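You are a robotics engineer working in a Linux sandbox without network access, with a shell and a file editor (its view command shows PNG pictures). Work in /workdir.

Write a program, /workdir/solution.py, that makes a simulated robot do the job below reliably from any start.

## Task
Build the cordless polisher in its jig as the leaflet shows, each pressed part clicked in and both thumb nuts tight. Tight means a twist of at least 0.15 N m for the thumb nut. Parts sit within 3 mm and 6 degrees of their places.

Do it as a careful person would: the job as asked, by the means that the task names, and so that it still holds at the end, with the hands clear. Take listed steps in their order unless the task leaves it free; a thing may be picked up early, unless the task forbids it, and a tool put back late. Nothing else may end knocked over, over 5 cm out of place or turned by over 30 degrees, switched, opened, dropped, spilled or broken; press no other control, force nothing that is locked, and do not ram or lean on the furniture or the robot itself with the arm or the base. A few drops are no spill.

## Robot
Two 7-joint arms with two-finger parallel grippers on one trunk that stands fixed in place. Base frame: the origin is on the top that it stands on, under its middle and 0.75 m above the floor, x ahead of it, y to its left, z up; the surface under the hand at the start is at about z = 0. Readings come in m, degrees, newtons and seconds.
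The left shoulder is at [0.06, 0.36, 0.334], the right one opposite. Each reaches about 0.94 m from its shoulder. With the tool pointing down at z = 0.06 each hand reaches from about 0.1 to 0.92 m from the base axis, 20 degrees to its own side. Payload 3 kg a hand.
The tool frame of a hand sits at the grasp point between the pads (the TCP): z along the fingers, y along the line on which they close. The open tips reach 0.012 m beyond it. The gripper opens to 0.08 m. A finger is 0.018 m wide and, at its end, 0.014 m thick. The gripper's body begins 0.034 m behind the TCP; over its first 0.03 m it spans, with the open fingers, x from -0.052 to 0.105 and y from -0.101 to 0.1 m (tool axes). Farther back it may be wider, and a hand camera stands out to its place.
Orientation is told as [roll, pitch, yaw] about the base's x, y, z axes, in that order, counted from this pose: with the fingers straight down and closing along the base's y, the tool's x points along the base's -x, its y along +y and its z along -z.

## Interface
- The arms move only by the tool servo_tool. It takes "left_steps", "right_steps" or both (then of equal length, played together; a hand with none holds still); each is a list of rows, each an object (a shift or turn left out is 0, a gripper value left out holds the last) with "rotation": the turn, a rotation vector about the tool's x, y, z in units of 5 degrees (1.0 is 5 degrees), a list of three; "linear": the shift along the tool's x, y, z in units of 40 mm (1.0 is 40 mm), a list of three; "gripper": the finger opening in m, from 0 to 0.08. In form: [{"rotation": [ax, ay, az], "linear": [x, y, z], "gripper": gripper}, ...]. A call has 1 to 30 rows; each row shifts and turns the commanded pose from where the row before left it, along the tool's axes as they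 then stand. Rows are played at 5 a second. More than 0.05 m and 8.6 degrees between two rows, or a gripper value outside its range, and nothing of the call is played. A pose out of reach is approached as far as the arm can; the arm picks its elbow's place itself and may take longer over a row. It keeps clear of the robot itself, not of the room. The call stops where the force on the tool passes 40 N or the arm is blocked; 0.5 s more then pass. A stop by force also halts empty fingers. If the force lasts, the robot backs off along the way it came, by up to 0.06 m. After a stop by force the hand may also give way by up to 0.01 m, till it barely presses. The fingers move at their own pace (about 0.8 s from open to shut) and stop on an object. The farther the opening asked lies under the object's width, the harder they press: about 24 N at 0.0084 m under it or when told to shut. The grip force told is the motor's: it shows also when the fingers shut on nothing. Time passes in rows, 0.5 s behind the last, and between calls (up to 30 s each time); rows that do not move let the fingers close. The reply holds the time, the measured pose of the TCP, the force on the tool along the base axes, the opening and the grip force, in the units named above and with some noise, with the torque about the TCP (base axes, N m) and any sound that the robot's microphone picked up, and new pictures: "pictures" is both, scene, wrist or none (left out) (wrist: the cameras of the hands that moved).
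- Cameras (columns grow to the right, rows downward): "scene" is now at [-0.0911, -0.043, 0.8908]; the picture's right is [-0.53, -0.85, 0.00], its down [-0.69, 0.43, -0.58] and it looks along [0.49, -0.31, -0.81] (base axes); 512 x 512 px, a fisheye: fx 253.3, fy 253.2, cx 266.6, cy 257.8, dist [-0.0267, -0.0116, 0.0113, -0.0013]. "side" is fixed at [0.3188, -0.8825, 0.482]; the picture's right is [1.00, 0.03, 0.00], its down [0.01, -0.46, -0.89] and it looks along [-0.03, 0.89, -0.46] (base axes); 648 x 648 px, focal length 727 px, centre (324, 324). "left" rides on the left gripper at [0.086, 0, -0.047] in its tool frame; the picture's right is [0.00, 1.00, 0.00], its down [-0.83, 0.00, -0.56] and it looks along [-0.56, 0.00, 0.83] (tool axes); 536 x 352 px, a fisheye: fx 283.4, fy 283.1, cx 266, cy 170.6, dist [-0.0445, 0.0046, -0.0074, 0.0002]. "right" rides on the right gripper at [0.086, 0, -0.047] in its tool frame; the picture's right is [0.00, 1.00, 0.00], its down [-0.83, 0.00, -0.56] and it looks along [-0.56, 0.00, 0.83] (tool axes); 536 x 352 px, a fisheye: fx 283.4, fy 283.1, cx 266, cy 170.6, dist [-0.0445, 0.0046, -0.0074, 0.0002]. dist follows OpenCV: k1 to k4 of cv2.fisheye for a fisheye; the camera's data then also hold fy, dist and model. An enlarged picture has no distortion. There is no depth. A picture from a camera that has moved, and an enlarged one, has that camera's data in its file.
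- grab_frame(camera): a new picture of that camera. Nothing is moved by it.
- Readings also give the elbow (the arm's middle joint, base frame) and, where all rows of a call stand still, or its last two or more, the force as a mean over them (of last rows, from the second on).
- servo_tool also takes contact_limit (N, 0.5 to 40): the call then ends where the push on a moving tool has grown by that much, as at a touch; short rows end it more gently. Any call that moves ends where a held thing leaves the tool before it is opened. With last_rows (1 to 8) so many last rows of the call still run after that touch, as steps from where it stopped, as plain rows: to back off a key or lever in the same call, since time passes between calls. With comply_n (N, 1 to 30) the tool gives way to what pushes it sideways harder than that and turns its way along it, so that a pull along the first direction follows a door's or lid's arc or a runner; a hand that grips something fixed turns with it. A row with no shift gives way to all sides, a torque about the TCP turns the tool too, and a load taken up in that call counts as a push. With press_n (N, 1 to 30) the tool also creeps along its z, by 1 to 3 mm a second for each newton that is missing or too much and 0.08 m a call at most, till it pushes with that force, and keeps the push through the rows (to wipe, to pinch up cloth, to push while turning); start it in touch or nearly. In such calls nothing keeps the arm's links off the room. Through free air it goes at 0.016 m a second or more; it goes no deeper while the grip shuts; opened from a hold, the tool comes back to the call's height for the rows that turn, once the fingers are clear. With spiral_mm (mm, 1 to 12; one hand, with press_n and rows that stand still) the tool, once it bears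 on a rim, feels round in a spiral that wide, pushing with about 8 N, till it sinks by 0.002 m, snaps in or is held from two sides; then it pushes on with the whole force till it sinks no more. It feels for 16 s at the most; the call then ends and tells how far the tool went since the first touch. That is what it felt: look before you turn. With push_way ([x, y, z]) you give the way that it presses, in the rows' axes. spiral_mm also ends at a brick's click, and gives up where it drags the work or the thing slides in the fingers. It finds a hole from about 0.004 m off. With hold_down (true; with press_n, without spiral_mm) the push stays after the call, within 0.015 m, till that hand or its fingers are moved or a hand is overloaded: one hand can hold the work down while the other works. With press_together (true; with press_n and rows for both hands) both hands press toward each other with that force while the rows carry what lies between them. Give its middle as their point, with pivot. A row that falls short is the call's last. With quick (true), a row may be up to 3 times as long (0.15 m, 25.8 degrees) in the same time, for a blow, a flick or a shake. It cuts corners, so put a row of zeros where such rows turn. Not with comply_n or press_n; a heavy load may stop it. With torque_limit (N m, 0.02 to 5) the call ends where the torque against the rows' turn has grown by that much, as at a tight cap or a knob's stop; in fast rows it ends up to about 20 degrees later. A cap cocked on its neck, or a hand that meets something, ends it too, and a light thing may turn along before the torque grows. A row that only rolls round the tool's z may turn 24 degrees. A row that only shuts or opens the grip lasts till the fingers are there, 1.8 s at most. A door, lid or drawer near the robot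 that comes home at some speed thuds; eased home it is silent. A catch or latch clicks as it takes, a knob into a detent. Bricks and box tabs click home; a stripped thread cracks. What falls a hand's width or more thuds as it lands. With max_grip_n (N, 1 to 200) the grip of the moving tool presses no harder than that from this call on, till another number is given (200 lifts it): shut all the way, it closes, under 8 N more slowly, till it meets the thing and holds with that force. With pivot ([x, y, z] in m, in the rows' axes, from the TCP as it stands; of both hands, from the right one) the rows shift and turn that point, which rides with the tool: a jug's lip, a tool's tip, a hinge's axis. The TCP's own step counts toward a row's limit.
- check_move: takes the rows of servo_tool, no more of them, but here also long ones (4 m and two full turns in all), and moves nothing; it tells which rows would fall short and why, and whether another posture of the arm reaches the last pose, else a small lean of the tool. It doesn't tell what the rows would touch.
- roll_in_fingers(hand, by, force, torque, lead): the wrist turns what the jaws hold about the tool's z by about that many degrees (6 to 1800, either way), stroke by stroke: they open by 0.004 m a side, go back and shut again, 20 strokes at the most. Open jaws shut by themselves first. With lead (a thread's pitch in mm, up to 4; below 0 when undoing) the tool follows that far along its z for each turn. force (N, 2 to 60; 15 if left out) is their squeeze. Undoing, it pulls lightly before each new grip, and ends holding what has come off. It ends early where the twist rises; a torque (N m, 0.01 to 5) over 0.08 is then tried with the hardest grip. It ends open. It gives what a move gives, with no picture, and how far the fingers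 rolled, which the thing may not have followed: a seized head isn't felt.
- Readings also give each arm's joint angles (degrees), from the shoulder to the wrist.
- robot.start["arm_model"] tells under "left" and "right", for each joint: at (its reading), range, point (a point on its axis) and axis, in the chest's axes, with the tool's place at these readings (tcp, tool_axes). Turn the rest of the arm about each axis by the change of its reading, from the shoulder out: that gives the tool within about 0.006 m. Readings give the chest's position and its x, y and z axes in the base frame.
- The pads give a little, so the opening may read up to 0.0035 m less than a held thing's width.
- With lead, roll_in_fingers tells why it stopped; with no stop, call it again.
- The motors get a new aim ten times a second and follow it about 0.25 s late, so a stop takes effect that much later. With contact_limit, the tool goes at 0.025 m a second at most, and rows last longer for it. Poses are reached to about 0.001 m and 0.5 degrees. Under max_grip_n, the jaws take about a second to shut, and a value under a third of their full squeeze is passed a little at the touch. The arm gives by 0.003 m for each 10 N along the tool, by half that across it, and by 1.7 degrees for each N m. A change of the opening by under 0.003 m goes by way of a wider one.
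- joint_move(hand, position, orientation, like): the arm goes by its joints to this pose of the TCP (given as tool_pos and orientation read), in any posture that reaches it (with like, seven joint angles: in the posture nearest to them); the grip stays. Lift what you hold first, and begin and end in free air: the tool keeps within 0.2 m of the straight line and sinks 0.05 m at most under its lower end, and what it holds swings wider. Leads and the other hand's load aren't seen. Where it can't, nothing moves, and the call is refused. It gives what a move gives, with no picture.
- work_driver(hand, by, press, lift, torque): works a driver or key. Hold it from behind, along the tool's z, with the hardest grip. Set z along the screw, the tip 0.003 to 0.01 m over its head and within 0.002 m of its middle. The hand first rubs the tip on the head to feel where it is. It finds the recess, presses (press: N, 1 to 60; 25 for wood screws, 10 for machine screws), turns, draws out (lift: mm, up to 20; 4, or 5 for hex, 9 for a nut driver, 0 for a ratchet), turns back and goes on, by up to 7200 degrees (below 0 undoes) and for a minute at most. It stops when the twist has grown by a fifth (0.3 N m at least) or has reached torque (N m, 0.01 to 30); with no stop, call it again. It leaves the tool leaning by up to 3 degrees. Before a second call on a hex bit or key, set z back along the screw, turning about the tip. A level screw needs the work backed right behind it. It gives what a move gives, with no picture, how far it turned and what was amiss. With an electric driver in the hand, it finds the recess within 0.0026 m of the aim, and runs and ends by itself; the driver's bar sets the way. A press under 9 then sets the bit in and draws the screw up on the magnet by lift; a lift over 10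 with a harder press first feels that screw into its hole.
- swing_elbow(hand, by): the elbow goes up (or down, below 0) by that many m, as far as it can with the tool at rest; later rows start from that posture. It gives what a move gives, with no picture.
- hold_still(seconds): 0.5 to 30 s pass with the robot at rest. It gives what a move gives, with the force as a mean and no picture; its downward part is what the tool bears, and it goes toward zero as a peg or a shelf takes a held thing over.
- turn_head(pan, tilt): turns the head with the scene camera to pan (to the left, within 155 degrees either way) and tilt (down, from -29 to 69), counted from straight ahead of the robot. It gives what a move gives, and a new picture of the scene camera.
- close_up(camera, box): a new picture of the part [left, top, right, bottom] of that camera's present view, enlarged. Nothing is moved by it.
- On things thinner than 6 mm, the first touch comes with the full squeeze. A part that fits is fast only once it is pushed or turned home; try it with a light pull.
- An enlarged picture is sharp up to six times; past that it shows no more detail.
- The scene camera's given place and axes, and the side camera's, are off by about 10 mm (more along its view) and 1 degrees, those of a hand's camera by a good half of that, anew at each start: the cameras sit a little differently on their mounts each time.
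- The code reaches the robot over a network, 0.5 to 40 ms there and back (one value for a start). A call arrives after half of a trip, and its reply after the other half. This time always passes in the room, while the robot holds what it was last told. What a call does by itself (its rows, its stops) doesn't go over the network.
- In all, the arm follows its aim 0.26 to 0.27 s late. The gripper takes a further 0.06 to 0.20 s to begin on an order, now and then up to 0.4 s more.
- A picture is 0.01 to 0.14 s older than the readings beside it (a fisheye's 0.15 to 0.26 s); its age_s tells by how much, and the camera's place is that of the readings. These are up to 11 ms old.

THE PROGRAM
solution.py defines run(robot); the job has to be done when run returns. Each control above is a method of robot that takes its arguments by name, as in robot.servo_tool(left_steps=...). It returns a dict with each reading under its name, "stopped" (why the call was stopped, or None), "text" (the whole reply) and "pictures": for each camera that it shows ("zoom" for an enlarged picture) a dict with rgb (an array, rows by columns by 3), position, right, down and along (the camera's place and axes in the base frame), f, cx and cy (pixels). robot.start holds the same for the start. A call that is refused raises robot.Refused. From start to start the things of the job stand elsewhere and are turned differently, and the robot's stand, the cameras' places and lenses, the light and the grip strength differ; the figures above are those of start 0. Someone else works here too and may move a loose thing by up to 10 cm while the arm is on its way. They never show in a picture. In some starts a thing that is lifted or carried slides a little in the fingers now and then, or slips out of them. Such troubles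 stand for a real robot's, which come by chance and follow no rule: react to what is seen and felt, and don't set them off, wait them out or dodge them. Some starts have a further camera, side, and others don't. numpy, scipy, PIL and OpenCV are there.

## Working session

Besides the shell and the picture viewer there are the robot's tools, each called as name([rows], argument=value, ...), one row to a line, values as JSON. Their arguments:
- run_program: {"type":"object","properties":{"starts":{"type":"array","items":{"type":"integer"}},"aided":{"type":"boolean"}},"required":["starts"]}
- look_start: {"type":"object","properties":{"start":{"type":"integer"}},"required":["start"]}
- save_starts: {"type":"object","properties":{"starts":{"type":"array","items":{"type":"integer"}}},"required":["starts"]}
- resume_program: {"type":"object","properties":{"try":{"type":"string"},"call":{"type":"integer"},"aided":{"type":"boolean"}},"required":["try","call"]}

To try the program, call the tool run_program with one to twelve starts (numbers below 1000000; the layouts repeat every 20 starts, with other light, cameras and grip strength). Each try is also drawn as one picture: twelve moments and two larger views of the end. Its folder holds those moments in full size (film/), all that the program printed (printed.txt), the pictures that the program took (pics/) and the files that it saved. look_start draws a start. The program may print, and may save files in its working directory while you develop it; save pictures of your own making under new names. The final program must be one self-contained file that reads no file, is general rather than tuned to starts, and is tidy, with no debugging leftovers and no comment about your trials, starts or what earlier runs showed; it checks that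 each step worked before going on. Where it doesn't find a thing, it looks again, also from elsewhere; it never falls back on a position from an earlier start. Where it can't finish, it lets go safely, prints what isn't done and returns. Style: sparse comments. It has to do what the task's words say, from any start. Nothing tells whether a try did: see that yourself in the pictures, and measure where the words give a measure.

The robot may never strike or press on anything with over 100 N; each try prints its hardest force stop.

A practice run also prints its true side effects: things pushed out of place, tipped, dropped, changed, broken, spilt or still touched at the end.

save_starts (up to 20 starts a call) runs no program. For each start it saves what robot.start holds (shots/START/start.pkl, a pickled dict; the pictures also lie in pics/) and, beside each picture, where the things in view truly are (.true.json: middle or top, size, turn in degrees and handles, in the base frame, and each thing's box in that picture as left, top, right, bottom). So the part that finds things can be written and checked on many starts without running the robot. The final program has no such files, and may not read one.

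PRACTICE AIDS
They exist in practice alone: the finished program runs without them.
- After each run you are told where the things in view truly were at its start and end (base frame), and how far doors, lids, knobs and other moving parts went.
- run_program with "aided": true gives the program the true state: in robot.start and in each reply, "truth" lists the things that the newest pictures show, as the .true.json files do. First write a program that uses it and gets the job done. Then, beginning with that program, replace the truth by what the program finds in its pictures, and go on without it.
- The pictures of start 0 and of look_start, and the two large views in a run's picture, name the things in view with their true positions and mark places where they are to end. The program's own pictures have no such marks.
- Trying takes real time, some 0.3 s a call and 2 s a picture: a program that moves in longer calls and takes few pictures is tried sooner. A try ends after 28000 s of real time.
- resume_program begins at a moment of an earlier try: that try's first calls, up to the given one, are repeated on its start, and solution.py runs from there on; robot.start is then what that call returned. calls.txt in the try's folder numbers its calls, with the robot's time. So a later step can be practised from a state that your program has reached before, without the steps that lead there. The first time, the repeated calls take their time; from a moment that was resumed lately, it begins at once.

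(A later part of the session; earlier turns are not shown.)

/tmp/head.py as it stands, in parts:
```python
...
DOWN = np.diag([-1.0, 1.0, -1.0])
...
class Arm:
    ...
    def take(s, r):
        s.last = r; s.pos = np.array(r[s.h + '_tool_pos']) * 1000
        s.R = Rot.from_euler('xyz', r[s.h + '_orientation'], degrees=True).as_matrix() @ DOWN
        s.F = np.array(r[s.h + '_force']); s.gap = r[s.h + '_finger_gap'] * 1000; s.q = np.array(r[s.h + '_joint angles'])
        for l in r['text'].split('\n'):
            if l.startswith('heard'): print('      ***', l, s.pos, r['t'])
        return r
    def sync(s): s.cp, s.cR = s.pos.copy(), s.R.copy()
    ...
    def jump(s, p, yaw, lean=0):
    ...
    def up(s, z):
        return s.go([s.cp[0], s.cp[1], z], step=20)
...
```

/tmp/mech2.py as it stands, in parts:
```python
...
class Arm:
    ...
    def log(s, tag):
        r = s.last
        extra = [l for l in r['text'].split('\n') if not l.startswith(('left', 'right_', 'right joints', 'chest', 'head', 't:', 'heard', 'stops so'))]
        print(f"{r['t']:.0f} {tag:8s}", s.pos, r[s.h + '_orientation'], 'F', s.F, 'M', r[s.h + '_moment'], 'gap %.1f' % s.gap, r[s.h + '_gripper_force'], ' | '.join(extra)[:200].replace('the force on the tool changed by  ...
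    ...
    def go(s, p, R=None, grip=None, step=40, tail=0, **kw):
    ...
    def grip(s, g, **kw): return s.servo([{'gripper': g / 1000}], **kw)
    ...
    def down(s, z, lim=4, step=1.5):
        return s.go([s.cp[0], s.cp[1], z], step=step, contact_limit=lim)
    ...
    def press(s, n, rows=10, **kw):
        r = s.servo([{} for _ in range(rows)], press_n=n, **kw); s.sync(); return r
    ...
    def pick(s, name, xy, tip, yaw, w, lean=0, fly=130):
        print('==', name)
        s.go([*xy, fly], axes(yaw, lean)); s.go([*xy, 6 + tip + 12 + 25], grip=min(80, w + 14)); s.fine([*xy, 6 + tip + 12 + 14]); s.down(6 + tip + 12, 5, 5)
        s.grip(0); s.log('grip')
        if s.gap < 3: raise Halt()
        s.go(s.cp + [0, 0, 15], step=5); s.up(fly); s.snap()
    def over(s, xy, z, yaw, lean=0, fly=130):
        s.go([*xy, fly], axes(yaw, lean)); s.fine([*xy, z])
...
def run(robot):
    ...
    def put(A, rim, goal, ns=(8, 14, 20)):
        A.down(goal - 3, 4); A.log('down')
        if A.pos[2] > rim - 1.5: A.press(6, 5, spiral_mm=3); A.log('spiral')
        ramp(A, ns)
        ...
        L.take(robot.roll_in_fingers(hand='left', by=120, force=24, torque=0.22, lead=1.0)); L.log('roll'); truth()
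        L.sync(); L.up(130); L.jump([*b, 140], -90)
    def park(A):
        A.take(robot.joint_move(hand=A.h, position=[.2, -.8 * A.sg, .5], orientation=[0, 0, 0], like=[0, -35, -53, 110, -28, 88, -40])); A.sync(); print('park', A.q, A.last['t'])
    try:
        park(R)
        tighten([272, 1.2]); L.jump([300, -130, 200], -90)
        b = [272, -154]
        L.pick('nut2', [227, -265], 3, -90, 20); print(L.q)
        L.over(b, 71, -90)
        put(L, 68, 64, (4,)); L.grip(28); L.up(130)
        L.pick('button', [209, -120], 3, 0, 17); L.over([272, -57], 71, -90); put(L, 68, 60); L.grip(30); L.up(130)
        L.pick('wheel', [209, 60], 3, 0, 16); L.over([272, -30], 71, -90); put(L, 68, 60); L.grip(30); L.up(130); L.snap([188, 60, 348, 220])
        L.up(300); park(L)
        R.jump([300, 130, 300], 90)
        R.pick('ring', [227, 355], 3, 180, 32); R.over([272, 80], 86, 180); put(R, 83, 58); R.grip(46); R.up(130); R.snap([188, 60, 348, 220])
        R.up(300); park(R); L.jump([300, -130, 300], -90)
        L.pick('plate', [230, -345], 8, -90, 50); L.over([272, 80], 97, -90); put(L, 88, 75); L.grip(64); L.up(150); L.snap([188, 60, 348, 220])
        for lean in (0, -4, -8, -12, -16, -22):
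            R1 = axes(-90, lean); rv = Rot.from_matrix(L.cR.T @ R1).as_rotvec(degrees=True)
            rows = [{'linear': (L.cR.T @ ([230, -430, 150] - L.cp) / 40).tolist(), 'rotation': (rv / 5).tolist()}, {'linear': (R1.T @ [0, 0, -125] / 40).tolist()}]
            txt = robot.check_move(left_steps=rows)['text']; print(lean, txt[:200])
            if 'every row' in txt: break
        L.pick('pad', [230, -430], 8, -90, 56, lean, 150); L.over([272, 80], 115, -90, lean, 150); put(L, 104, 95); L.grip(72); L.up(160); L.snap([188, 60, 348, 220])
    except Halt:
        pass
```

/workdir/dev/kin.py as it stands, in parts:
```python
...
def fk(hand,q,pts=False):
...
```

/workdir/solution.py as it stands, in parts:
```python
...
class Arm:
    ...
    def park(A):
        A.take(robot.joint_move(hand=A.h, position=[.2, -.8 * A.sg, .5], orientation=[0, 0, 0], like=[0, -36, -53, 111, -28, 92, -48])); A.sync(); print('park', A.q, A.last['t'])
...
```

run_program(starts=[0])

```text
start 0: the program ran to its end; ended at 17 s after 211 calls; force stops 0; side effects: none; picture: runs/017_start0/film.png
truly, at the start (base frame, m): ball bearing middle [0.307, 0.155, 0.012], turned -90.0 degrees; spindle bush middle [0.227, 0.215, 0.012], turned -90.0 degrees; motor middle [0.227, 0.285, 0.017], turned -90.0 degrees; battery pack middle [0.302, 0.355, 0.016], turned -90.0 degrees; top shell middle [0.316, -0.327, 0.018], turned -90.0 degrees; balance ring middle [0.227, 0.355, 0.012], turned -90.0 degrees; geared spindle middle [0.232, 0.155, 0.035], turned -90.0 degrees; speed control middle [0.307, 0.215, 0.028], turned -90.0 degrees; switch middle [0.307, 0.27, 0.028], turned -90.0 degrees; thumb nut middle [0.227, -0.21, 0.012], turned -90.0 degrees; thumb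 nut middle [0.227, -0.265, 0.012], turned -90.0 degrees; speed wheel middle [0.209, 0.06, 0.012], turned -90.0 degrees; power button middle [0.209, -0.12, 0.012], turned -90.0 degrees; backing plate middle [0.23, -0.345, 0.02], turned -90.0 degrees; polishing pad middle [0.23, -0.43, 0.017], turned -90.0 degrees; white helmet right vent slider middle [0.702, -0.182, 0.246], slid to -0.0 (shut 0.0, open 0.009)
truly, at the end (base frame, m): ball bearing middle [0.307, 0.155, 0.012], turned -90.0 degrees; spindle bush middle [0.227, 0.215, 0.012], turned -90.0 degrees; motor middle [0.227, 0.285, 0.017], turned -90.0 degrees; battery pack middle [0.302, 0.355, 0.016], turned -90.0 degrees; top shell middle [0.316, -0.327, 0.018], turned -90.0 degrees; balance ring middle [0.227, 0.355, 0.012], turned -90.0 degrees; geared spindle middle [0.232, 0.155, 0.035], turned -90.0 degrees; speed control middle [0.307, 0.215, 0.028], turned -90.0 degrees; switch middle [0.307, 0.27, 0.028], turned -90.0 degrees; thumb nut middle [0.227, -0.21, 0.012], turned -90.0 degrees; thumb nut middle [0.227, -0.265, 0.012], turned -90.0 degrees; speed wheel middle [0.209, 0.06, 0.012], turned -90.0 degrees; power button middle [0.209, -0.12, 0.012], turned -90.0 degrees; backing plate middle [0.23, -0.345, 0.02], turned -90.0 degrees; polishing pad middle [0.23, -0.43, 0.017], turned -90.0 degrees; yellow glue pack middle [0.581, -0.543, 0.131], turned -87.0 degrees
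truly, parts that move: white helmet right vent slider slides from 0 (shut) to 9 (open) mm: -0 at the start, -0 to -0 on the way, -0 at the end; red helmet visor turns from 0 (shut) to 75 (open) degrees: 39.6 at the start, 39.6 to 39.6 on the way, 39.6 at the end
 -70:body094 -90:body094 -110:body094 -135:OK -160:OK -180:OK -200:OK
   -10 -20:arm009 -45:body095 -70:arm01  -90:body097 -110:body094 -135:OK -160:OK -180:OK -200:OK
   -20 -20:arm027 -45:body1 m -70:arm007 -90:body1 m -110:body094 -135:OK -160:OK -180:OK -200:OK
[230, -430, 26] 1797876763.048858
   0 -20:arm059 -45:arm056 -70:arm056 -90:arm056 -110:arm056 -135:arm045 -160:arm047 -180:arm048 -200:arm049
   -10 -20:arm082 -45:arm068 -70:arm046 -90:arm023 -110:body095 -135:body089 -160:far012 -180:far01  -200:far024
   -20 -20:arm082 -45:arm046 -70:body072 -90:body099 -110:body099 -135:body081 -160:OK -180:far018 -200:far037
[316, -327, 27] 1797876778.1864269
   0 -20:OK -45:OK -70:OK -90:OK -110:OK -135:OK -160:OK -180:OK -200:OK
   -10 -20:OK -45:OK -70:OK -90:OK -110:OK -135:OK -160:OK -180:OK -200:OK
   -20 -20:OK -45:OK -70:OK -90:OK -110:OK -135:OK -160:OK -180:OK -200:OK
[310, -430, 26] 1797876784.3429515
   0 -20:far023 -45:far022 -70:far022 -90:far022 -110:far022 -135:far022 -160:far023 -180:far022 -200:far022
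   -10 -20:far046 -45:OK -70:OK -90:OK -110:OK -135:far006 -160:far021 -180:far032 -200:far042
   -20 -20:body011 -45:OK -70:OK -90:OK -110:OK -135:OK -160:far021 -180:far04  -200:far057
[205, -350, 21] 1797876798.878029
   0 -20:arm027 -45:arm031 -70:arm048 -90:arm049 -110:body037 -135:arm02  -160:arm019 -180:arm023 -200:arm019
   -10 -20:arm037 -45:arm052 -70:arm049 -90:arm037 -110:body023 -135:body095 -160:body079 -180:body077 -200:body079
   -20 -20:arm055 -45:arm051 -70:arm061 -90:arm035 -110:body025 -135:OK -160:OK -180:OK -200:OK
left hand would fall short: row 1, 2 (row 1: the arm would meet the other arm; short by 0.048 m and 13.0 degrees; no clear posture reaches the last pose from here; it does with the tool turned by [-30.0, 0.0, 0.0] degrees about the base axes)
park [ -1.2 -34.8 -52.3 111.1 -26.9  92.  -49.1] 14.4
   jump 8.5s [ 0.1  0.  -0.4] [-0.1, -0.1, 0.1] [ -6.3 -35.3  -0.4 157.3  -0.4  58.   -6.5] None
R [230, -345, 26] 0 -90:body124 -45:body125 0:body125 45:body117* 90:body117
R [230, -345, 26] 20 -90:body096 -45:body07 * 0:body059 45:body066* 90:body096
R [230, -430, 26] 0 -90:body116 -45:body115 0:body109 45:body109 90:body109
R [230, -430, 26] 20 -90:jnt05 * -45:jnt092* 0:body02 * 45:body067 90:body099
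R [300, -500, 20] 0 -90:OK -45:OK 0:OK 45:OK 90:OK
R [300, -500, 20] 20 -90:OK -45:OK 0:OK 45:OK 90:body018*
R [320, -430, 26] 0 -90:OK -45:OK 0:OK 45:OK 90:OK
R [320, -430, 26] 20 -90:OK -45:OK 0:OK 45:OK 90:body017*
```

```bash
cd /workdir; cut -c1-330 runs/017_start0/printed.txt | head -14
```

```text
park [ -1.5 -34.9 -52.2 111.3 -27.   91.7 -49. ] 8.1
   jump 7.1s [-0.5 -0.3 -0.4] [0.1, 0.0, -89.9] [ 60.7   9.9   3.3 127.2  -0.9  43.  -25.3] None
[227, -265, 21] 1797876738.949649
   0 -20:OK -45:body098 -70:body097 -90:body08  -110:OK -135:OK -160:OK -180:OK -200:OK
   -10 -20:OK -45:body1 m -70:body097 -90:OK -110:OK -135:OK -160:OK -180:OK -200:OK
   -20 -20:arm006 -45:body104 -70:body096 -90:OK -110:OK -135:OK -160:OK -180:OK -200:OK
[230, -345, 26] 1797876749.54658
   0 -20:body078 -45:body074 -70:body094 -90:body094 -110:body094 -135:OK -160:OK -180:OK -200:OK
   -10 -20:arm009 -45:body095 -70:arm01  -90:body097 -110:body094 -135:OK -160:OK -180:OK -200:OK
   -20 -20:arm027 -45:body1 m -70:arm007 -90:body1 m -110:body094 -135:OK -160:OK -180:OK -200:OK
[230, -430, 26] 1797876763.048858
   0 -20:arm059 -45:arm056 -70:arm056 -90:arm056 -110:arm056 -135:arm045 -160:arm047 -180:arm048 -200:arm049
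   -10 -20:arm082 -45:arm068 -70:arm046 -90:arm023 -110:body095 -135:body089 -160:far012 -180:far01  -200:far024
   -20 -20:arm082 -45:arm046 -70:body072 -90:body099 -110:body099 -135:body081 -160:OK -180:far018 -200:far037
```

```bash
cd /workdir; python - <<'E'
import sys; sys.path.insert(0,'dev')
from kin import *
np.set_printoptions(suppress=True,precision=1,linewidth=200)
for j1 in (20,40):
    def f(x):
        p,A=fk('right',np.r_[j1,x]); return np.r_[(p-[.2,-.8,.5])*100,Rot.from_matrix(A@DOWN.T).as_rotvec()*30]
    r=least_squares(f,[-20,-70,115,-20,72,-60]);print(j1,r.x,r.cost,fk('right',np.r_[j1,r.x],True)[2][3]*1000)
s=open('/tmp/head.py').read()
s+='''    def park(A, like):
        A.take(robot.joint_move(hand=A.h, position=[.2, -.8 * A.sg, .5], orientation=[0, 0, 0], like=like)); A.sync(); print('park', A.q, A.last['t'])
    L.up(420); R.up(420); park(R, [0, -36, -53, 111, -28, 92, -48]); L.jump([300, -130, 200], -90)
    def chk(A, p, yw, lean, side=0):
        R1 = Rot.from_euler('ZYX', [yw, lean, side], degrees=True).as_matrix() @ DOWN; rv = Rot.from_matrix(A.cR.T @ R1).as_rotvec(degrees=True)
        rows = [{'linear': (A.cR.T @ (np.array([p[0], p[1], 100]) - A.cp) / 40).tolist(), 'rotation': (rv / 5).tolist()}, {'linear': (R1.T @ [0, 0, p[2] - 100] / 40).tolist()}]
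        t = robot.check_move(**{A.h + '_steps': rows})['text']
        return f'{yw}:' + ('OK' if 'every row' in t else ('body' if 'body' in t else 'arm' if 'other arm' in t else 'jnt' if 'joint' in t else 'far') + t.split('short by 0.')[1][:3] + ('*' if 'another posture' in t else ''))
    p = [230, -430, 26]
    for like in (None, [22, -48, -65, 111, -42, 84, -35]):
        if like: park(R, like)
        for lean, side in ((-8, 0), (-12, 0), (-16, 0), (-20, 0), (-25, 0), (-30, 0), (0, 4), (0, 8), (0, 12), (0, 18), (-10, 4), (-10, 8)):
            print(lean, side, ' '.join(chk(L, p, yw, lean, side) for yw in (-140, -145, -150, -155, -160, -165, -170, -180)))
'''
open('solution.py','w').write(s)
E
```

```text
20 [-55.4 -55.7 108.8 -44.6 104.8 -33.9] 2.6886514767639382e-27 [-136.1 -504.   551.9]
40 [-78.1 -47.6 105.8 -62.4 125.4 -20.6] 5.510278581076172e-17 [-128.9 -598.1  453.5]
```

run_program(starts=[0])

```text
start 0: the program ran to its end; ended at 13 s after 199 calls; force stops 0; side effects: none; picture: runs/018_start0/film.png
truly, at the start (base frame, m): ball bearing middle [0.307, 0.155, 0.012], turned -90.0 degrees; spindle bush middle [0.227, 0.215, 0.012], turned -90.0 degrees; motor middle [0.227, 0.285, 0.017], turned -90.0 degrees; battery pack middle [0.302, 0.355, 0.016], turned -90.0 degrees; top shell middle [0.316, -0.327, 0.018], turned -90.0 degrees; balance ring middle [0.227, 0.355, 0.012], turned -90.0 degrees; geared spindle middle [0.232, 0.155, 0.035], turned -90.0 degrees; speed control middle [0.307, 0.215, 0.028], turned -90.0 degrees; switch middle [0.307, 0.27, 0.028], turned -90.0 degrees; thumb nut middle [0.227, -0.21, 0.012], turned -90.0 degrees; thumb nut middle [0.227, -0.265, 0.012], turned -90.0 degrees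; speed wheel middle [0.209, 0.06, 0.012], turned -90.0 degrees; power button middle [0.209, -0.12, 0.012], turned -90.0 degrees; backing plate middle [0.23, -0.345, 0.02], turned -90.0 degrees; polishing pad middle [0.23, -0.43, 0.017], turned -90.0 degrees; white helmet right vent slider middle [0.702, -0.182, 0.246], slid to -0.0 (shut 0.0, open 0.009)
truly, at the end (base frame, m): ball bearing middle [0.307, 0.155, 0.012], turned -90.0 degrees; spindle bush middle [0.227, 0.215, 0.012], turned -90.0 degrees; motor middle [0.227, 0.285, 0.017], turned -90.0 degrees; battery pack middle [0.302, 0.355, 0.016], turned -90.0 degrees; top shell middle [0.316, -0.327, 0.018], turned -90.0 degrees; balance ring middle [0.227, 0.355, 0.012], turned -90.0 degrees; geared spindle middle [0.232, 0.155, 0.035], turned -90.0 degrees; speed control middle [0.307, 0.215, 0.028], turned -90.0 degrees; switch middle [0.307, 0.27, 0.028], turned -90.0 degrees; thumb nut middle [0.227, -0.21, 0.012], turned -90.0 degrees; thumb nut middle [0.227, -0.265, 0.012], turned -90.0 degrees; speed wheel middle [0.209, 0.06, 0.012], turned -90.0 degrees; power button middle [0.209, -0.12, 0.012], turned -90.0 degrees; backing plate middle [0.23, -0.345, 0.02], turned -90.0 degrees; polishing pad middle [0.23, -0.43, 0.017], turned -90.0 degrees; polisher housing middle [0.272, -0.03, 0.03], turned -90.0 degrees
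truly, parts that move: white helmet right vent slider slides from 0 (shut) to 9 (open) mm: -0 at the start, -0 to -0 on the way, -0 at the end; red helmet visor turns from 0 (shut) to 75 (open) degrees: 39.6 at the start, 39.6 to 39.6 on the way, 39.6 at the end
park [ -1.4 -34.9 -52.2 111.3 -26.8  91.4 -48.8] 8.8
   jump 7.7s [-0.4  0.  -0.6] [0.0, -0.1, -90.0] [ 60.7   9.8   3.3 127.2  -0.7  42.9 -25.5] None
-8 0 -140:body023 -145:OK -150:OK -155:far012 -160:arm012 -165:arm012 -170:far011 -180:arm019
-12 0 -140:OK -145:OK -150:OK -155:OK -160:far013 -165:far049 -170:far005 -180:arm012
-16 0 -140:OK -145:OK -150:OK -155:OK -160:OK -165:far049 -170:far006 -180:far015
-20 0 -140:OK -145:OK -150:OK -155:OK -160:OK -165:far049 -170:far007 -180:far018
-25 0 -140:OK -145:OK -150:OK -155:OK -160:far013 -165:far074 -170:far01  -180:far023
-30 0 -140:OK -145:OK -150:OK -155:OK -160:far013 -165:far004 -170:far012 -180:far027
0 4 -140:arm056 -145:arm047 -150:arm047 -155:arm051 -160:arm047 -165:arm048 -170:arm043 -180:arm039
0 8 -140:body069 -145:arm047 -150:arm041 -155:arm041 -160:arm036 -165:arm035 -170:arm021 -180:arm019
0 12 -140:body07  -145:body056 -150:arm021 -155:arm01  -160:OK -165:OK -170:OK -180:OK
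0 18 -140:body08  -145:body055 -150:body021 -155:body012 -160:body012 -165:body012 -170:OK -180:OK
-10 4 -140:body042 -145:OK -150:OK -155:OK -160:OK -165:OK -170:OK -180:far012
-10 8 -140:body047 -145:body006 -150:OK -155:OK -160:OK -165:OK -170:OK -180:OK
park [  9.7 -44.5 -55.5 110.3 -35.4  96.9 -41.4] 12.8
-8 0 -140:body023 -145:arm006 -150:arm011 -155:arm01  -160:arm012 -165:arm012 -170:far011 -180:arm019
-12 0 -140:OK -145:OK -150:OK -155:OK -160:far013 -165:arm061 -170:arm021 -180:far012
-16 0 -140:OK -145:OK -150:OK -155:OK -160:far013 -165:far049 -170:far006 -180:far015
-20 0 -140:OK -145:OK -150:OK -155:OK -160:OK -165:far049 -170:far007 -180:far018
-25 0 -140:OK -145:OK -150:OK -155:OK -160:far013 -165:far074 -170:far01  -180:far023
-30 0 -140:OK -145:OK -150:OK -155:OK -160:far013 -165:far004 -170:far012 -180:far027
0 4 -140:body056 -145:body047 -150:arm035 -155:arm031 -160:arm024 -165:arm024 -170:arm021 -180:arm019
0 8 -140:body067 -145:body045 -150:arm021 -155:arm021 -160:arm012 -165:arm012 -170:arm011 -180:arm008
0 12 -140:body065 -145:body056 -150:body01  -155:body012 -160:OK -165:OK -170:OK -180:OK
0 18 -140:body08  -145:body055 -150:body019 -155:body012 -160:body012 -165:body012 -170:OK -180:OK
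-10 4 -140:body047 -145:OK -150:OK -155:OK -160:OK -165:OK -170:OK -180:far012
-10 8 -140:body047 -145:body012 -150:OK -155:OK -160:OK -165:OK -170:OK -180:OK
```

```bash
cd /workdir; cut -c1-330 runs/018_start0/printed.txt | head -16
```

```text
park [ -1.4 -34.9 -52.2 111.3 -26.8  91.4 -48.8] 8.8
   jump 7.7s [-0.4  0.  -0.6] [0.0, -0.1, -90.0] [ 60.7   9.8   3.3 127.2  -0.7  42.9 -25.5] None
-8 0 -140:body023 -145:OK -150:OK -155:far012 -160:arm012 -165:arm012 -170:far011 -180:arm019
-12 0 -140:OK -145:OK -150:OK -155:OK -160:far013 -165:far049 -170:far005 -180:arm012
-16 0 -140:OK -145:OK -150:OK -155:OK -160:OK -165:far049 -170:far006 -180:far015
-20 0 -140:OK -145:OK -150:OK -155:OK -160:OK -165:far049 -170:far007 -180:far018
-25 0 -140:OK -145:OK -150:OK -155:OK -160:far013 -165:far074 -170:far01  -180:far023
-30 0 -140:OK -145:OK -150:OK -155:OK -160:far013 -165:far004 -170:far012 -180:far027
0 4 -140:arm056 -145:arm047 -150:arm047 -155:arm051 -160:arm047 -165:arm048 -170:arm043 -180:arm039
0 8 -140:body069 -145:arm047 -150:arm041 -155:arm041 -160:arm036 -165:arm035 -170:arm021 -180:arm019
0 12 -140:body07  -145:body056 -150:arm021 -155:arm01  -160:OK -165:OK -170:OK -180:OK
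0 18 -140:body08  -145:body055 -150:body021 -155:body012 -160:body012 -165:body012 -170:OK -180:OK
-10 4 -140:body042 -145:OK -150:OK -155:OK -160:OK -165:OK -170:OK -180:far012
-10 8 -140:body047 -145:body006 -150:OK -155:OK -160:OK -165:OK -170:OK -180:OK
park [  9.7 -44.5 -55.5 110.3 -35.4  96.9 -41.4] 12.8
-8 0 -140:body023 -145:arm006 -150:arm011 -155:arm01  -160:arm012 -165:arm012 -170:far011 -180:arm019
```

```bash
cd /workdir; python - <<'E'
s=open('/tmp/mech2.py').read()
s=s.replace("L.pick('nut2', [227, -265], 3, -90, 20)","L.pick('nut2', [227, -265], 3, -135, 20)").replace("L.pick('plate', [230, -345], 8, -90, 50)","L.pick('plate', [230, -345], 8, -150, 50)")
i=s.index("        for lean in (0, -4"); j=s.index("        L.pick('pad'")
s=s[:i]+"        lean = -16\n"+s[j:]
s=s.replace("L.pick('pad', [230, -430], 8, -90, 56, lean, 150); L.over([272, 80], 115, -90, lean, 150); put(L, 104, 95); L.grip(72); L.up(160)","L.pick('pad', [230, -430], 8, -150, 56, lean, 110); L.go([260, -100, 140]); L.over([272, 80], 115, -90, lean, 140); L.down(90, 4); L.log('down')\n        for n in (8, 14, 20): L.press(n, 6, comply_n=2, push_way=(L.cR.T @ [0, 0, -1]).tolist()); L.log('press')\n        L.grip(72); L.up(160)")
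open('solution.py','w').write(s)
import cv2,numpy as np
n=['R_sh_0_0.06','R_sh_90_-0.02','R_sh_180_-0.1','R_sh_top','L_sh_0_-0.1','L_sh_-90_0.06','L_sh_-170_0.06','L_sh_-90_-0.1']
I=[cv2.resize(cv2.imread(f'runs/006_start0/{k}.png'),(480,480),interpolation=cv2.INTER_AREA) for k in n]
cv2.imwrite('/tmp/a.png',np.vstack([np.hstack(I[i:i+4]) for i in range(0,8,4)]))
E
```

```text
(no output)
```

resume_program(try="013_start0", call=318, aided=true)

```text
start 0: the program ran to its end; ended at 640 s after 139 calls; force stops 0; side effects: none; picture: runs/019_start0/film.png
truly, at the start (base frame, m): ball bearing middle [0.307, 0.155, 0.012], turned -90.0 degrees; spindle bush middle [0.227, 0.215, 0.012], turned -90.0 degrees; motor middle [0.227, 0.285, 0.017], turned -90.0 degrees; battery pack middle [0.302, 0.355, 0.016], turned -90.0 degrees; top shell middle [0.316, -0.327, 0.018], turned -90.0 degrees; balance ring middle [0.227, 0.355, 0.012], turned -90.0 degrees; geared spindle middle [0.232, 0.155, 0.035], turned -90.0 degrees; speed control middle [0.307, 0.215, 0.028], turned -90.0 degrees; switch middle [0.307, 0.27, 0.028], turned -90.0 degrees; thumb nut middle [0.227, -0.21, 0.012], turned -90.0 degrees; thumb nut middle [0.227, -0.265, 0.012], turned -90.0 degrees; speed wheel middle [0.209, 0.06, 0.012], turned -90.0 degrees; power button middle [0.209, -0.12, 0.012], turned -90.0 degrees; backing plate middle [0.23, -0.345, 0.02], turned -90.0 degrees; polishing pad middle [0.23, -0.43, 0.017], turned -90.0 degrees; white helmet right vent slider middle [0.702, -0.182, 0.246], slid to -0.0 (shut 0.0, open 0.009)
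truly, at the end (base frame, m): spindle bush middle [0.271, 0.08, 0.032], turned -91.0 degrees; top shell middle [0.272, -0.031, 0.031], turned -90.0 degrees; balance ring middle [0.271, 0.08, 0.049], turned -90.0 degrees; geared spindle middle [0.272, 0.08, 0.039], turned -90.0 degrees; speed control middle [0.272, -0.03, 0.032], turned -90.0 degrees; switch middle [0.272, -0.057, 0.032], turned -90.0 degrees; thumb nut middle [0.272, 0.001, 0.049], turned 32.0 degrees; thumb nut middle [0.272, -0.154, 0.055], turned -45.0 degrees; speed wheel middle [0.272, -0.03, 0.05], turned -180.0 degrees; power button middle [0.272, -0.057, 0.05], turned -180.0 degrees; backing plate middle [0.272, 0.08, 0.07], turned -32.0 degrees; polishing pad middle [0.272, 0.08, 0.088], turned -30.0 degrees; polisher housing middle [0.272, -0.03, 0.03], turned -90.0 degrees; polisher board middle [0.272, -0.03, 0.009], turned -90.0 degrees; chin strap ring middle [0.451, 0.095, 0.005], turned -90.0 degrees; tissue scrap middle [0.521, -0.007, 0.004]
truly, parts that move: white helmet right vent slider slides from 0 (shut) to 9 (open) mm: -0 at the start, -0 to -0 on the way, -0 at the end; white helmet visor turns from 0 (shut) to 75 (open) degrees: -0 at the start, -0 to -0 on the way, -0 at the end
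= ring
   fine [[0.1, -0.2]]
539 grip     [227.4 355.   20.5] [0.0, 0.2, -180.0] F [-0.4  0.8 -0.9] M [0.0, 0.02, 0.0] gap 31.6 24.4 
   fine [[0.6, -0.4], [-0.6, 0.3], [-0.5, 0.3], [0.6, -0.3]]
552 down     [271.3  80.2  57.2] [0.0, 0.0, -180.0] F [-0.2  1.  -0.9] M [0.0, -0.02, -0.01] gap 31.6 24.1 stopped in row 21 (right hand): touch
554 press8   [271.2  80.2  57.2] [-0.1, 0.0, -180.0] F [ 1.1 -0.2  7. ] M [-0.05, -0.04, 0.0] gap 31.6 23.4 
555 press14  [271.1  80.3  57. ] [-0.2, 0.1, -180.0] F [ 1.  -1.5 13.9] M [-0.03, 0.02, 0.04] gap 31.6 24.1 
557 press20  [270.8  80.7  55.2] [0.0, 0.0, 180.0] F [-1.3 -1.8 19.3] M [-0.16, 0.03, -0.06] gap 31.5 24.2 
park [  4.2 -39.3 -54.2 110.8 -31.1  94.2 -45.5] 567.8
   jump 44.8s [ 0.2 -0.8 -0.3] [0.2, 0.0, -90.0] [ 61.9   1.6   2.  121.5  -0.3  56.8 -25.9] None
== plate
   fine [[0.7, -0.1], [0.4, 0.3], [0.4, 0.4], [-0.4, -0.4]]
581 grip     [ 230.4 -344.4   26. ] [-0.1, 0.1, -150.0] F [-0.2  0.5 -1. ] M [0.0, 0.0, 0.0] gap 48.4 23.7 
   fine [[0.0, 0.3]]
      *** heard: snap [272.6  79.4  87.6] 590.0
590 down     [272.6  79.4  87.6] [-0.1, -0.2, -90.2] F [ 0.4 -0.4  1. ] M [0.02, -0.02, -0.01] gap 48.4 23.6 stopped in row 8 (left hand): touch
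      *** heard: snap, pop [271.1  80.5  75.7] 599.1
599 spiral   [271.1  80.5  75.7] [-0.2, -1.3, -90.2] F [-0.1 -1.2  0.2] M [-0.07, 0.0, 0.0] gap 48.5 23.2 the left tool went since the first touch: [-0.0014, 0.001, -0.012]
601 press8   [271.4  80.2  75.2] [-0.3, -1.2, -90.2] F [-0.7  2.2 14.4] M [-0.01, 0.08, -0.02] gap 48.5 24.0 
603 press14  [271.9  79.9  75.1] [-0.5, -1.1, -90.2] F [ 0.9  1.9 12.1] M [0.08, -0.08, 0.0] gap 48.5 23.4 
604 press20  [272.4  79.5  74.6] [-0.4, -1.3, -90.2] F [-1.4  1.3 22.9] M [-0.08, -0.02, 0.0] gap 48.5 23.2 
== pad
   fine [[-0.1, -0.9], [1.1, -0.5], [-0.1, -0.2]]
618 grip     [ 230.5 -429.9   20.4] [-0.3, -16.1, -149.5] F [-0.9  2.6  2.4] M [-0.04, -0.1, 0.04] gap 54.0 23.7 
   fine [[1.3, -1.0], [0.2, -0.5], [0.0, -0.1]]
      *** heard: snap [272.   79.8  91.8] 631.3
631 down     [272.   79.8  91.8] [-0.1, -15.6, -89.8] F [-0.2  1.4  1.9] M [0.02, -0.01, 0.0] gap 54.0 24.1 stopped in row 15 (left hand): touch
633 press    [271.9  78.6  91.3] [-0.1, -15.7, -89.9] F [-4.4  1.9 24.5] M [0.03, 0.22, 0.0] gap 54.0 24.1 
635 press    [270.7  80.1  91.1] [0.4, -16.2, -90.0] F [-0.1  0.  13.9] M [0.0, 0.06, -0.05] gap 54.0 24.2 
636 press    [271.3  79.3  90.9] [0.2, -16.3, -90.0] F [-2.4  2.4 34. ] M [0.05, 0.29, -0.02] gap 54.0 24.1
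```

```bash
cd /workdir; cut -c1-200 runs/019_start0/printed.txt | grep -v "turn  " | head -40
```

```text
park [  4.2 -39.2 -54.3 110.7 -30.9  94.1 -45.4] 417.3
421 hard     [272.    2.1  57.5] [0.0, 0.1, -59.9] F [-0.8  0.1  0.2] M [-0.01, -0.01, 0.01] gap 18.3 24.3 
433 roll     [272.2   2.   57.5] [0.0, 0.0, -80.4] F [ 0.   0.2 -0.6] M [0.0, -0.02, 0.0] gap 29.8 0.1 fingers rolled: 11.0 | strokes: 2 | stopped: the twist at the wrist rose to the torque asked for
         [([0.272, 0.001, 0.049], 32.0, [0.043, 0.055])]
   jump 1.9s [0.2 0.1 0.1] [0.1, 0.0, -90.1] [ 16.1  -0.7  43.5 153.3   0.9  27.2 -31.2] None
   jump 2.0s [ 0.  -0.3  0.1] [-0.3, -0.1, -90.0] [ 61.5   9.9   2.4 127.   -0.2  43.2 -26. ] None
== nut2
   fine [[0.6, 0.8], [-0.1, 0.0]]
445 grip     [ 227.8 -264.6   20.5] [0.2, 0.0, -135.2] F [-0.4 -0.6  0.1] M [-0.02, -0.01, 0.0] gap 18.8 24.3 
[ 62.8  32.1  13.2 105.5 -10.2  43.4 -53.7]
   fine [[0.0, 0.5], [0.2, 0.1]]
452 down     [ 271.9 -154.3   67.3] [0.2, 0.0, -90.1] F [-0.1 -0.5  0. ] M [0.0, -0.02, 0.01] gap 18.8 24.5 stopped in row 4 (left hand): touch
458 spiral   [ 271.8 -152.4   63.1] [0.1, -0.3, -90.1] F [-0.1 -0.5 -0.6] M [0.0, 0.0, -0.02] gap 18.8 23.8 the left tool went since the first touch: [0.0001, 0.0019, -0.004] | stopped in row 5 (left 
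460 press4   [ 271.8 -152.4   63.1] [0.1, -0.3, -90.1] F [-1.3  0.2  2.2] M [0.02, 0.06, -0.03] gap 18.8 24.5 
== button
   fine [[-0.5, -0.4], [0.8, -0.2], [0.1, 0.5], [0.1, 0.5]]
472 grip     [ 209.2 -119.6   18.9] [-0.1, 0.1, 0.1] F [ 0.2  0.2 -0.7] M [0.0, -0.02, -0.01] gap 16.3 24.1 
   fine [[0.7, 0.1], [0.8, -0.1], [-0.2, 0.4], [-0.7, -0.4]]
      *** heard: snap, pop [272.2 -56.7  56.6] 483.0
483 down     [272.2 -56.7  56.6] [-0.2, 0.0, -89.9] F [ 0.  -0.3 -0.1] M [0.03, 0.02, 0.04] gap 16.3 24.4 stopped in row 10 (left hand): touch
485 press8   [272.8 -57.5  56.1] [-0.1, -0.2, -89.9] F [-0.4 -0.2  6.6] M [0.0, -0.01, 0.01] gap 16.3 24.4 
486 press14  [273.  -57.8  55.9] [-0.1, -0.2, -89.9] F [-1.3  0.9 14.7] M [0.04, -0.01, -0.01] gap 16.3 23.9 
488 press20  [272.9 -57.9  55.4] [0.0, -0.3, -89.9] F [-0.4  1.5 19.6] M [0.05, -0.03, 0.01] gap 16.3 23.7 
== wheel
   fine [[1.0, -2.9], [-0.1, 0.2]]
499 grip     [208.6  59.7  18.5] [0.2, 0.0, 0.1] F [ 0.7 -0.8 -0.2] M [0.0, 0.0, 0.0] gap 15.6 23.9 
   fine [[0.9, -2.2], [0.2, -0.5], [0.2, -0.5], [0.9, 0.2]]
      *** heard: snap [272.1 -29.9  56.3] 511.0
511 down     [272.1 -29.9  56.3] [-0.1, 0.2, -90.0] F [ 1.   1.3 -1.1] M [0.01, 0.01, -0.02] gap 15.6 24.3 
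513 press8   [272.1 -30.   56.1] [0.0, 0.0, -90.0] F [-0.8 -0.3  9.2] M [0.01, 0.04, 0.01] gap 15.6 24.1 
514 press14  [272.1 -30.   55.9] [0.1, -0.1, -90.0] F [ 2.3 -0.1 10.7] M [-0.02, -0.04, 0.01] gap 15.6 23.9 
516 press20  [272.2 -30.2  55.2] [0.1, -0.1, -90.0] F [ 0.2  1.2 19.3] M [0.02, 0.0, 0.01] gap 15.7 24.5 
park [  4.2 -39.  -54.3 110.6 -30.7  94.1 -45.3] 525.6
   jump 111.9s [ 0.5 -0.4 -0.1] [-0.1, 0.2, 90.0] [ 50.5   1.6  13.4 121.5  -0.6  57.1 -25.7] None
== ring
   fine [[0.1, -0.2]]
539 grip     [227.4 355.   20.5] [0.0, 0.2, -180.0] F [-0.4  0.8 -0.9] M [0.0, 0.02, 0.0] gap 31.6 24.4 
   fine [[0.6, -0.4], [-0.6, 0.3], [-0.5, 0.3], [0.6, -0.3]]
552 down     [271.3  80.2  57.2] [0.0, 0.0, -180.0] F [-0.2  1.  -0.9] M [0.0, -0.02, -0.01] gap 31.6 24.1 stopped in row 21 (right hand): touch
554 press8   [271.2  80.2  57.2] [-0.1, 0.0, -180.0] F [ 1.1 -0.2  7. ] M [-0.05, -0.04, 0.0] gap 31.6 23.4 
```

View /tmp/a.png

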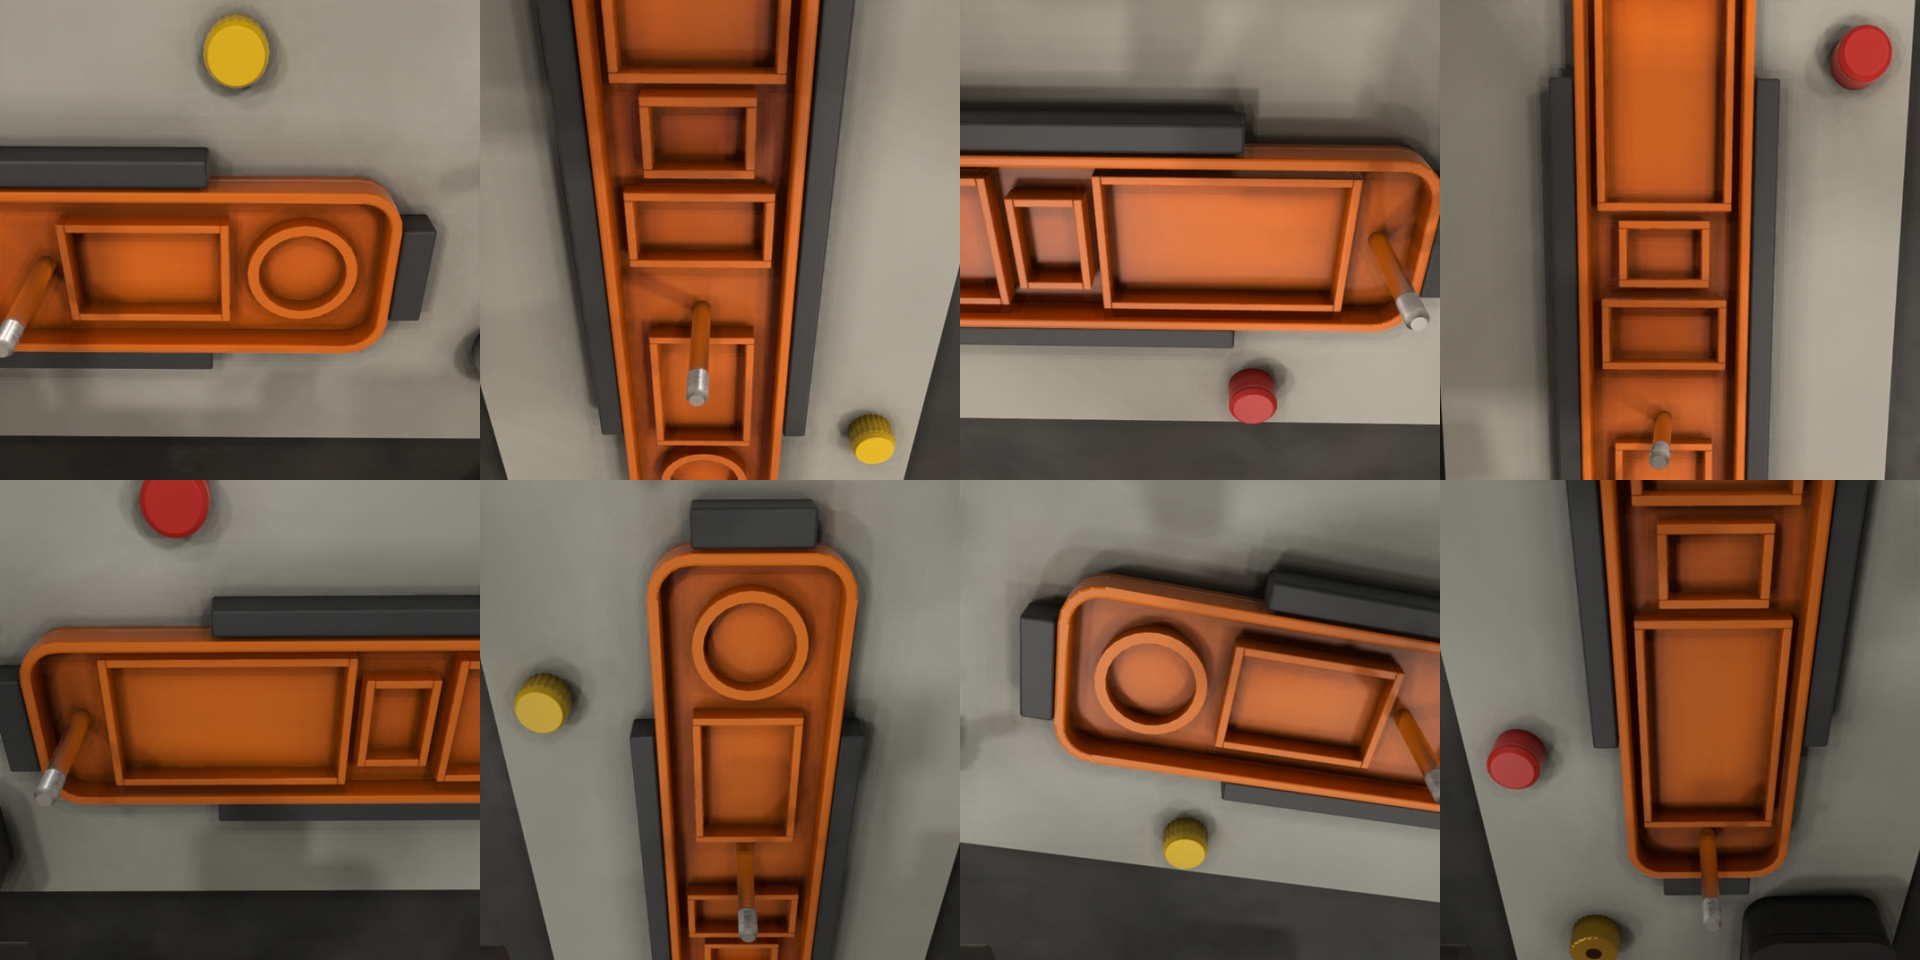

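```bash
cd /workdir; grep -v fine runs/009_start0/printed.txt | cut -c1-215; tail -32 runs/009_start0/solution.py
```

```text
== bearing
grip       [307.4 155.1  24.1] [-0.1, 0.1, -180.0] F [0.6 0.5 0.6] M [-0.01, 0.01, 0.01] gap 24.9 24.2 
down       [272.5  80.6  34. ] [-0.1, 0.1, -180.0] F [-0.5 -1.  -1.2] M [0.01, 0.01, -0.02] gap 24.9 23.6 stopped in row 3 (right hand): touch
open       [272.5  80.6  33.9] [-0.1, 0.1, -180.0] F [0.1 0.9 0.2] M [-0.03, -0.01, 0.01] gap 32.1 0.1 
top        [272.2  80.6  38.9] [-0.1, 0.1, -180.0] F [-0.5  0.   0.5] M [0.02, 0.03, 0.01] gap 0.0 18.9 stopped in row 10 (right hand): touch
press8     [272.3  80.7  38.8] [-0.2, 0.2, -180.0] F [-1.3 -1.8  7.3] M [0.03, -0.05, 0.0] gap 0.0 18.7 
press16    [272.4  80.9  38.6] [-0.5, 0.4, 180.0] F [-0.3 -2.8 16.3] M [0.12, -0.12, 0.01] gap 0.0 18.7 
== spindle
grip       [231.7 155.   52.2] [0.4, 0.3, 90.0] F [-0.2  0.   0.9] M [0.03, 0.01, 0.0] gap 7.5 24.1 
      *** heard: snap [272.3  80.2  56.6] 73.6
down       [272.3  80.2  56.6] [0.3, 0.3, 89.9] F [ 0.1 -1.4  0.6] M [0.01, -0.08, 0.01] gap 7.5 24.2 stopped in row 13 (right hand): touch
press4     [272.3  80.3  56.6] [0.3, 0.3, 89.9] F [-0.9 -1.1  3.7] M [0.0, -0.04, 0.0] gap 7.5 24.5 
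press8     [272.3  80.3  56.5] [0.3, 0.2, 90.0] F [ 0.3 -0.9  8.2] M [-0.05, -0.03, -0.01] gap 7.5 23.8 
press12    [272.3  80.5  56.5] [0.2, 0.1, 90.0] F [ 0.5 -0.5 11.5] M [-0.04, -0.05, -0.01] gap 7.5 24.0 
== bush
grip       [227.5 215.3  20.3] [0.1, 0.4, 109.9] F [-0.6  0.5  0.1] M [0.0, 0.03, -0.01] gap 16.3 23.7 
down       [272.2  79.9  80.4] [0.2, 0.4, 110.0] F [-0.2  0.6  0.6] M [0.03, -0.03, -0.01] gap 16.3 23.8 stopped in row 7 (right hand): touch
      *** heard: pop [272.4  79.7  61.6] 114.6
press8     [272.4  79.7  61.6] [0.2, 0.4, 110.0] F [ 0.9 -0.1 -0.4] M [-0.04, -0.03, 0.01] gap 16.3 23.6 
      *** heard: snap [272.3  80.4  38.9] 116.4
press16    [272.3  80.4  38.9] [0.0, 0.2, 110.0] F [-1.7 -3.9 17.4] M [-0.03, 0.03, -0.02] gap 16.3 23.9 
== motor
grip       [226.7 268.9  24.3] [0.1, -7.9, 90.1] F [ 0.6 -0.8 -0.4] M [0.03, -0.03, 0.0] gap 27.5 24.1 
down       [271.9  21.7  34.8] [0.2, -7.8, 90.1] F [-0.1 -1.2 -0.2] M [0.02, 0.01, 0.02] gap 27.5 23.7 stopped in row 7 (right hand): touch
top        [271.4  33.4  44.2] [0.4, 0.0, 90.0] F [0.  0.7 0.1] M [0.0, 0.02, 0.0] gap 0.0 17.1 stopped in row 13 (right hand): touch
press8     [271.4  33.7  44.1] [0.2, -0.1, 90.0] F [-0.9  0.7  6.8] M [-0.03, -0.04, -0.03] gap 0.0 16.7 
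press16    [271.5  33.7  44. ] [0.1, -0.1, 90.0] F [-0.4  0.3 14.1] M [-0.15, -0.01, -0.02] gap 0.0 17.4 
press24    [271.5  33.9  44. ] [0.0, -0.1, 89.9] F [-0.3 -1.  24.2] M [-0.09, 0.0, -0.01] gap 0.0 17.5 
== speed
grip       [307.  214.8  28.6] [-0.1, 0.5, 89.9] F [ 0.1 -0.6  0.2] M [0.01, 0.03, -0.01] gap 35.1 24.1 
      *** heard: snap [272.6 -29.6  32.4] 180.9
down       [272.6 -29.6  32.4] [0.0, 0.5, 90.0] F [ 0.1 -0.5  0.9] M [0.03, -0.06, 0.03] gap 35.1 23.7 stopped in row 11 (right hand): touch
press8     [272.6 -29.6  32.4] [-0.1, 0.4, 90.0] F [-1.2 -0.1  7.8] M [-0.01, -0.01, 0.05] gap 35.1 24.1 
press16    [272.6 -29.6  32.3] [-0.2, 0.4, 90.0] F [-0.5 -0.3 16. ] M [-0.06, -0.04, 0.02] gap 35.1 24.3 
press24    [272.6 -29.5  32.3] [-0.2, 0.3, 90.0] F [-1.6 -0.2 22.8] M [-0.06, 0.01, 0.03] gap 35.1 24.3 
== switch
grip       [306.8 270.6  27.7] [0.3, 0.2, 90.0] F [-0.6 -0.2  0.4] M [-0.02, 0.03, 0.02] gap 23.7 23.9 
down       [272.6 -57.   38.2] [0.3, 0.2, 90.0] F [ 0.4 -0.4 -0.8] M [0.01, 0.01, 0.0] gap 23.7 24.2 stopped in row 8 (right hand): touch
      *** heard: snap [272.3 -56.8  31.8] 221.8
press8     [272.3 -56.8  31.8] [0.2, 0.1, 90.0] F [1.5 1.3 6.6] M [-0.01, -0.03, -0.01] gap 23.7 24.3 
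press16    [272.3 -56.6  31.7] [0.2, 0.1, 90.0] F [-0.7 -1.4 15.2] M [-0.07, 0.02, 0.01] gap 23.7 24.1 
press24    [272.3 -56.5  31.6] [-0.1, -0.1, 90.1] F [-0.2  0.7 20.2] M [-0.01, -0.01, -0.01] gap 23.7 23.4 
== battery
grip       [302.  354.7  27.2] [0.3, 0.3, 90.1] F [0.  0.2 0. ] M [0.02, 0.04, 0.0] gap 37.7 23.8 
down       [ 271.8 -108.3   31.3] [0.2, 0.3, 90.1] F [ 0.6  0.7 -0.4] M [-0.02, -0.03, -0.01] gap 37.7 23.4 stopped in row 11 (right hand): touch
press8     [ 271.9 -108.3   31.1] [0.2, 0.3, 90.1] F [-0.8 -1.8  6.5] M [-0.01, -0.05, 0.01] gap 37.7 23.7 
press16    [ 272.1 -108.2   31. ] [0.1, 0.3, 90.1] F [-1.8 -1.3 16.3] M [-0.02, -0.09, -0.02] gap 37.7 24.2 
press24    [ 272.1 -108.1   30.9] [0.2, 0.2, 90.1] F [ 2.1 -0.3 19.5] M [-0.06, -0.07, 0.0] gap 37.7 23.7 
    R.down(30.5); R.log('down')
    R.grip(32); R.log('open'); R.up(50); R.grip(0); R.down(25); R.log('top')
    ramp(R, (8, 16))
    R.up(130)
    R.pick('spindle', [232, 155], 34, 90, 8, fly=130)
    R.over([272, 80], 70, 90, fly=130)
    R.down(50); R.log('down')
    ramp(R, (4, 8, 12))
    R.grip(22); R.up(130)
    R.pick('bush', [227, 215], 3, 110, 18, fly=130)
    R.over([272, 80], 86, 110, fly=130)
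    R.down(35); R.log('down')
    ramp(R, (8, 16))
    R.grip(28); R.up(130)
    R.pick('motor', [227, 269], 7, 90, 28, lean=-8, fly=130)
    R.over([272, 22], 42, 90, lean=-8, fly=130)
    R.down(31); R.log('down')
    R.grip(34); R.up(60); R.go([272, 33, 60], axes(90), grip=0); R.down(38); R.log('top')
    ramp(R)
    R.up(130); R.snap('s_motor', [168, 40, 368, 240])
    R.pick('speed', [307, 215], 12, 90, 36, fly=130)
    R.over([272, -30], 44, 90, fly=130)
    R.down(28); R.log('down'); ramp(R)
    R.grip(44); R.up(130)
    R.pick('switch', [307, 270], 11, 90, 24, fly=130)
    R.over([272, -57], 44, 90, fly=130)
    R.down(28); R.log('down'); ramp(R)
    R.grip(34); R.up(130)
    R.pick('battery', [302, 355], 11, 90, 38, fly=130)
    R.over([272, -108], 44, 90, fly=130)
    R.down(28); R.log('down'); ramp(R)
    R.grip(48); R.up(130); R.go([272, -30, 150]); R.snap('s_all')
```

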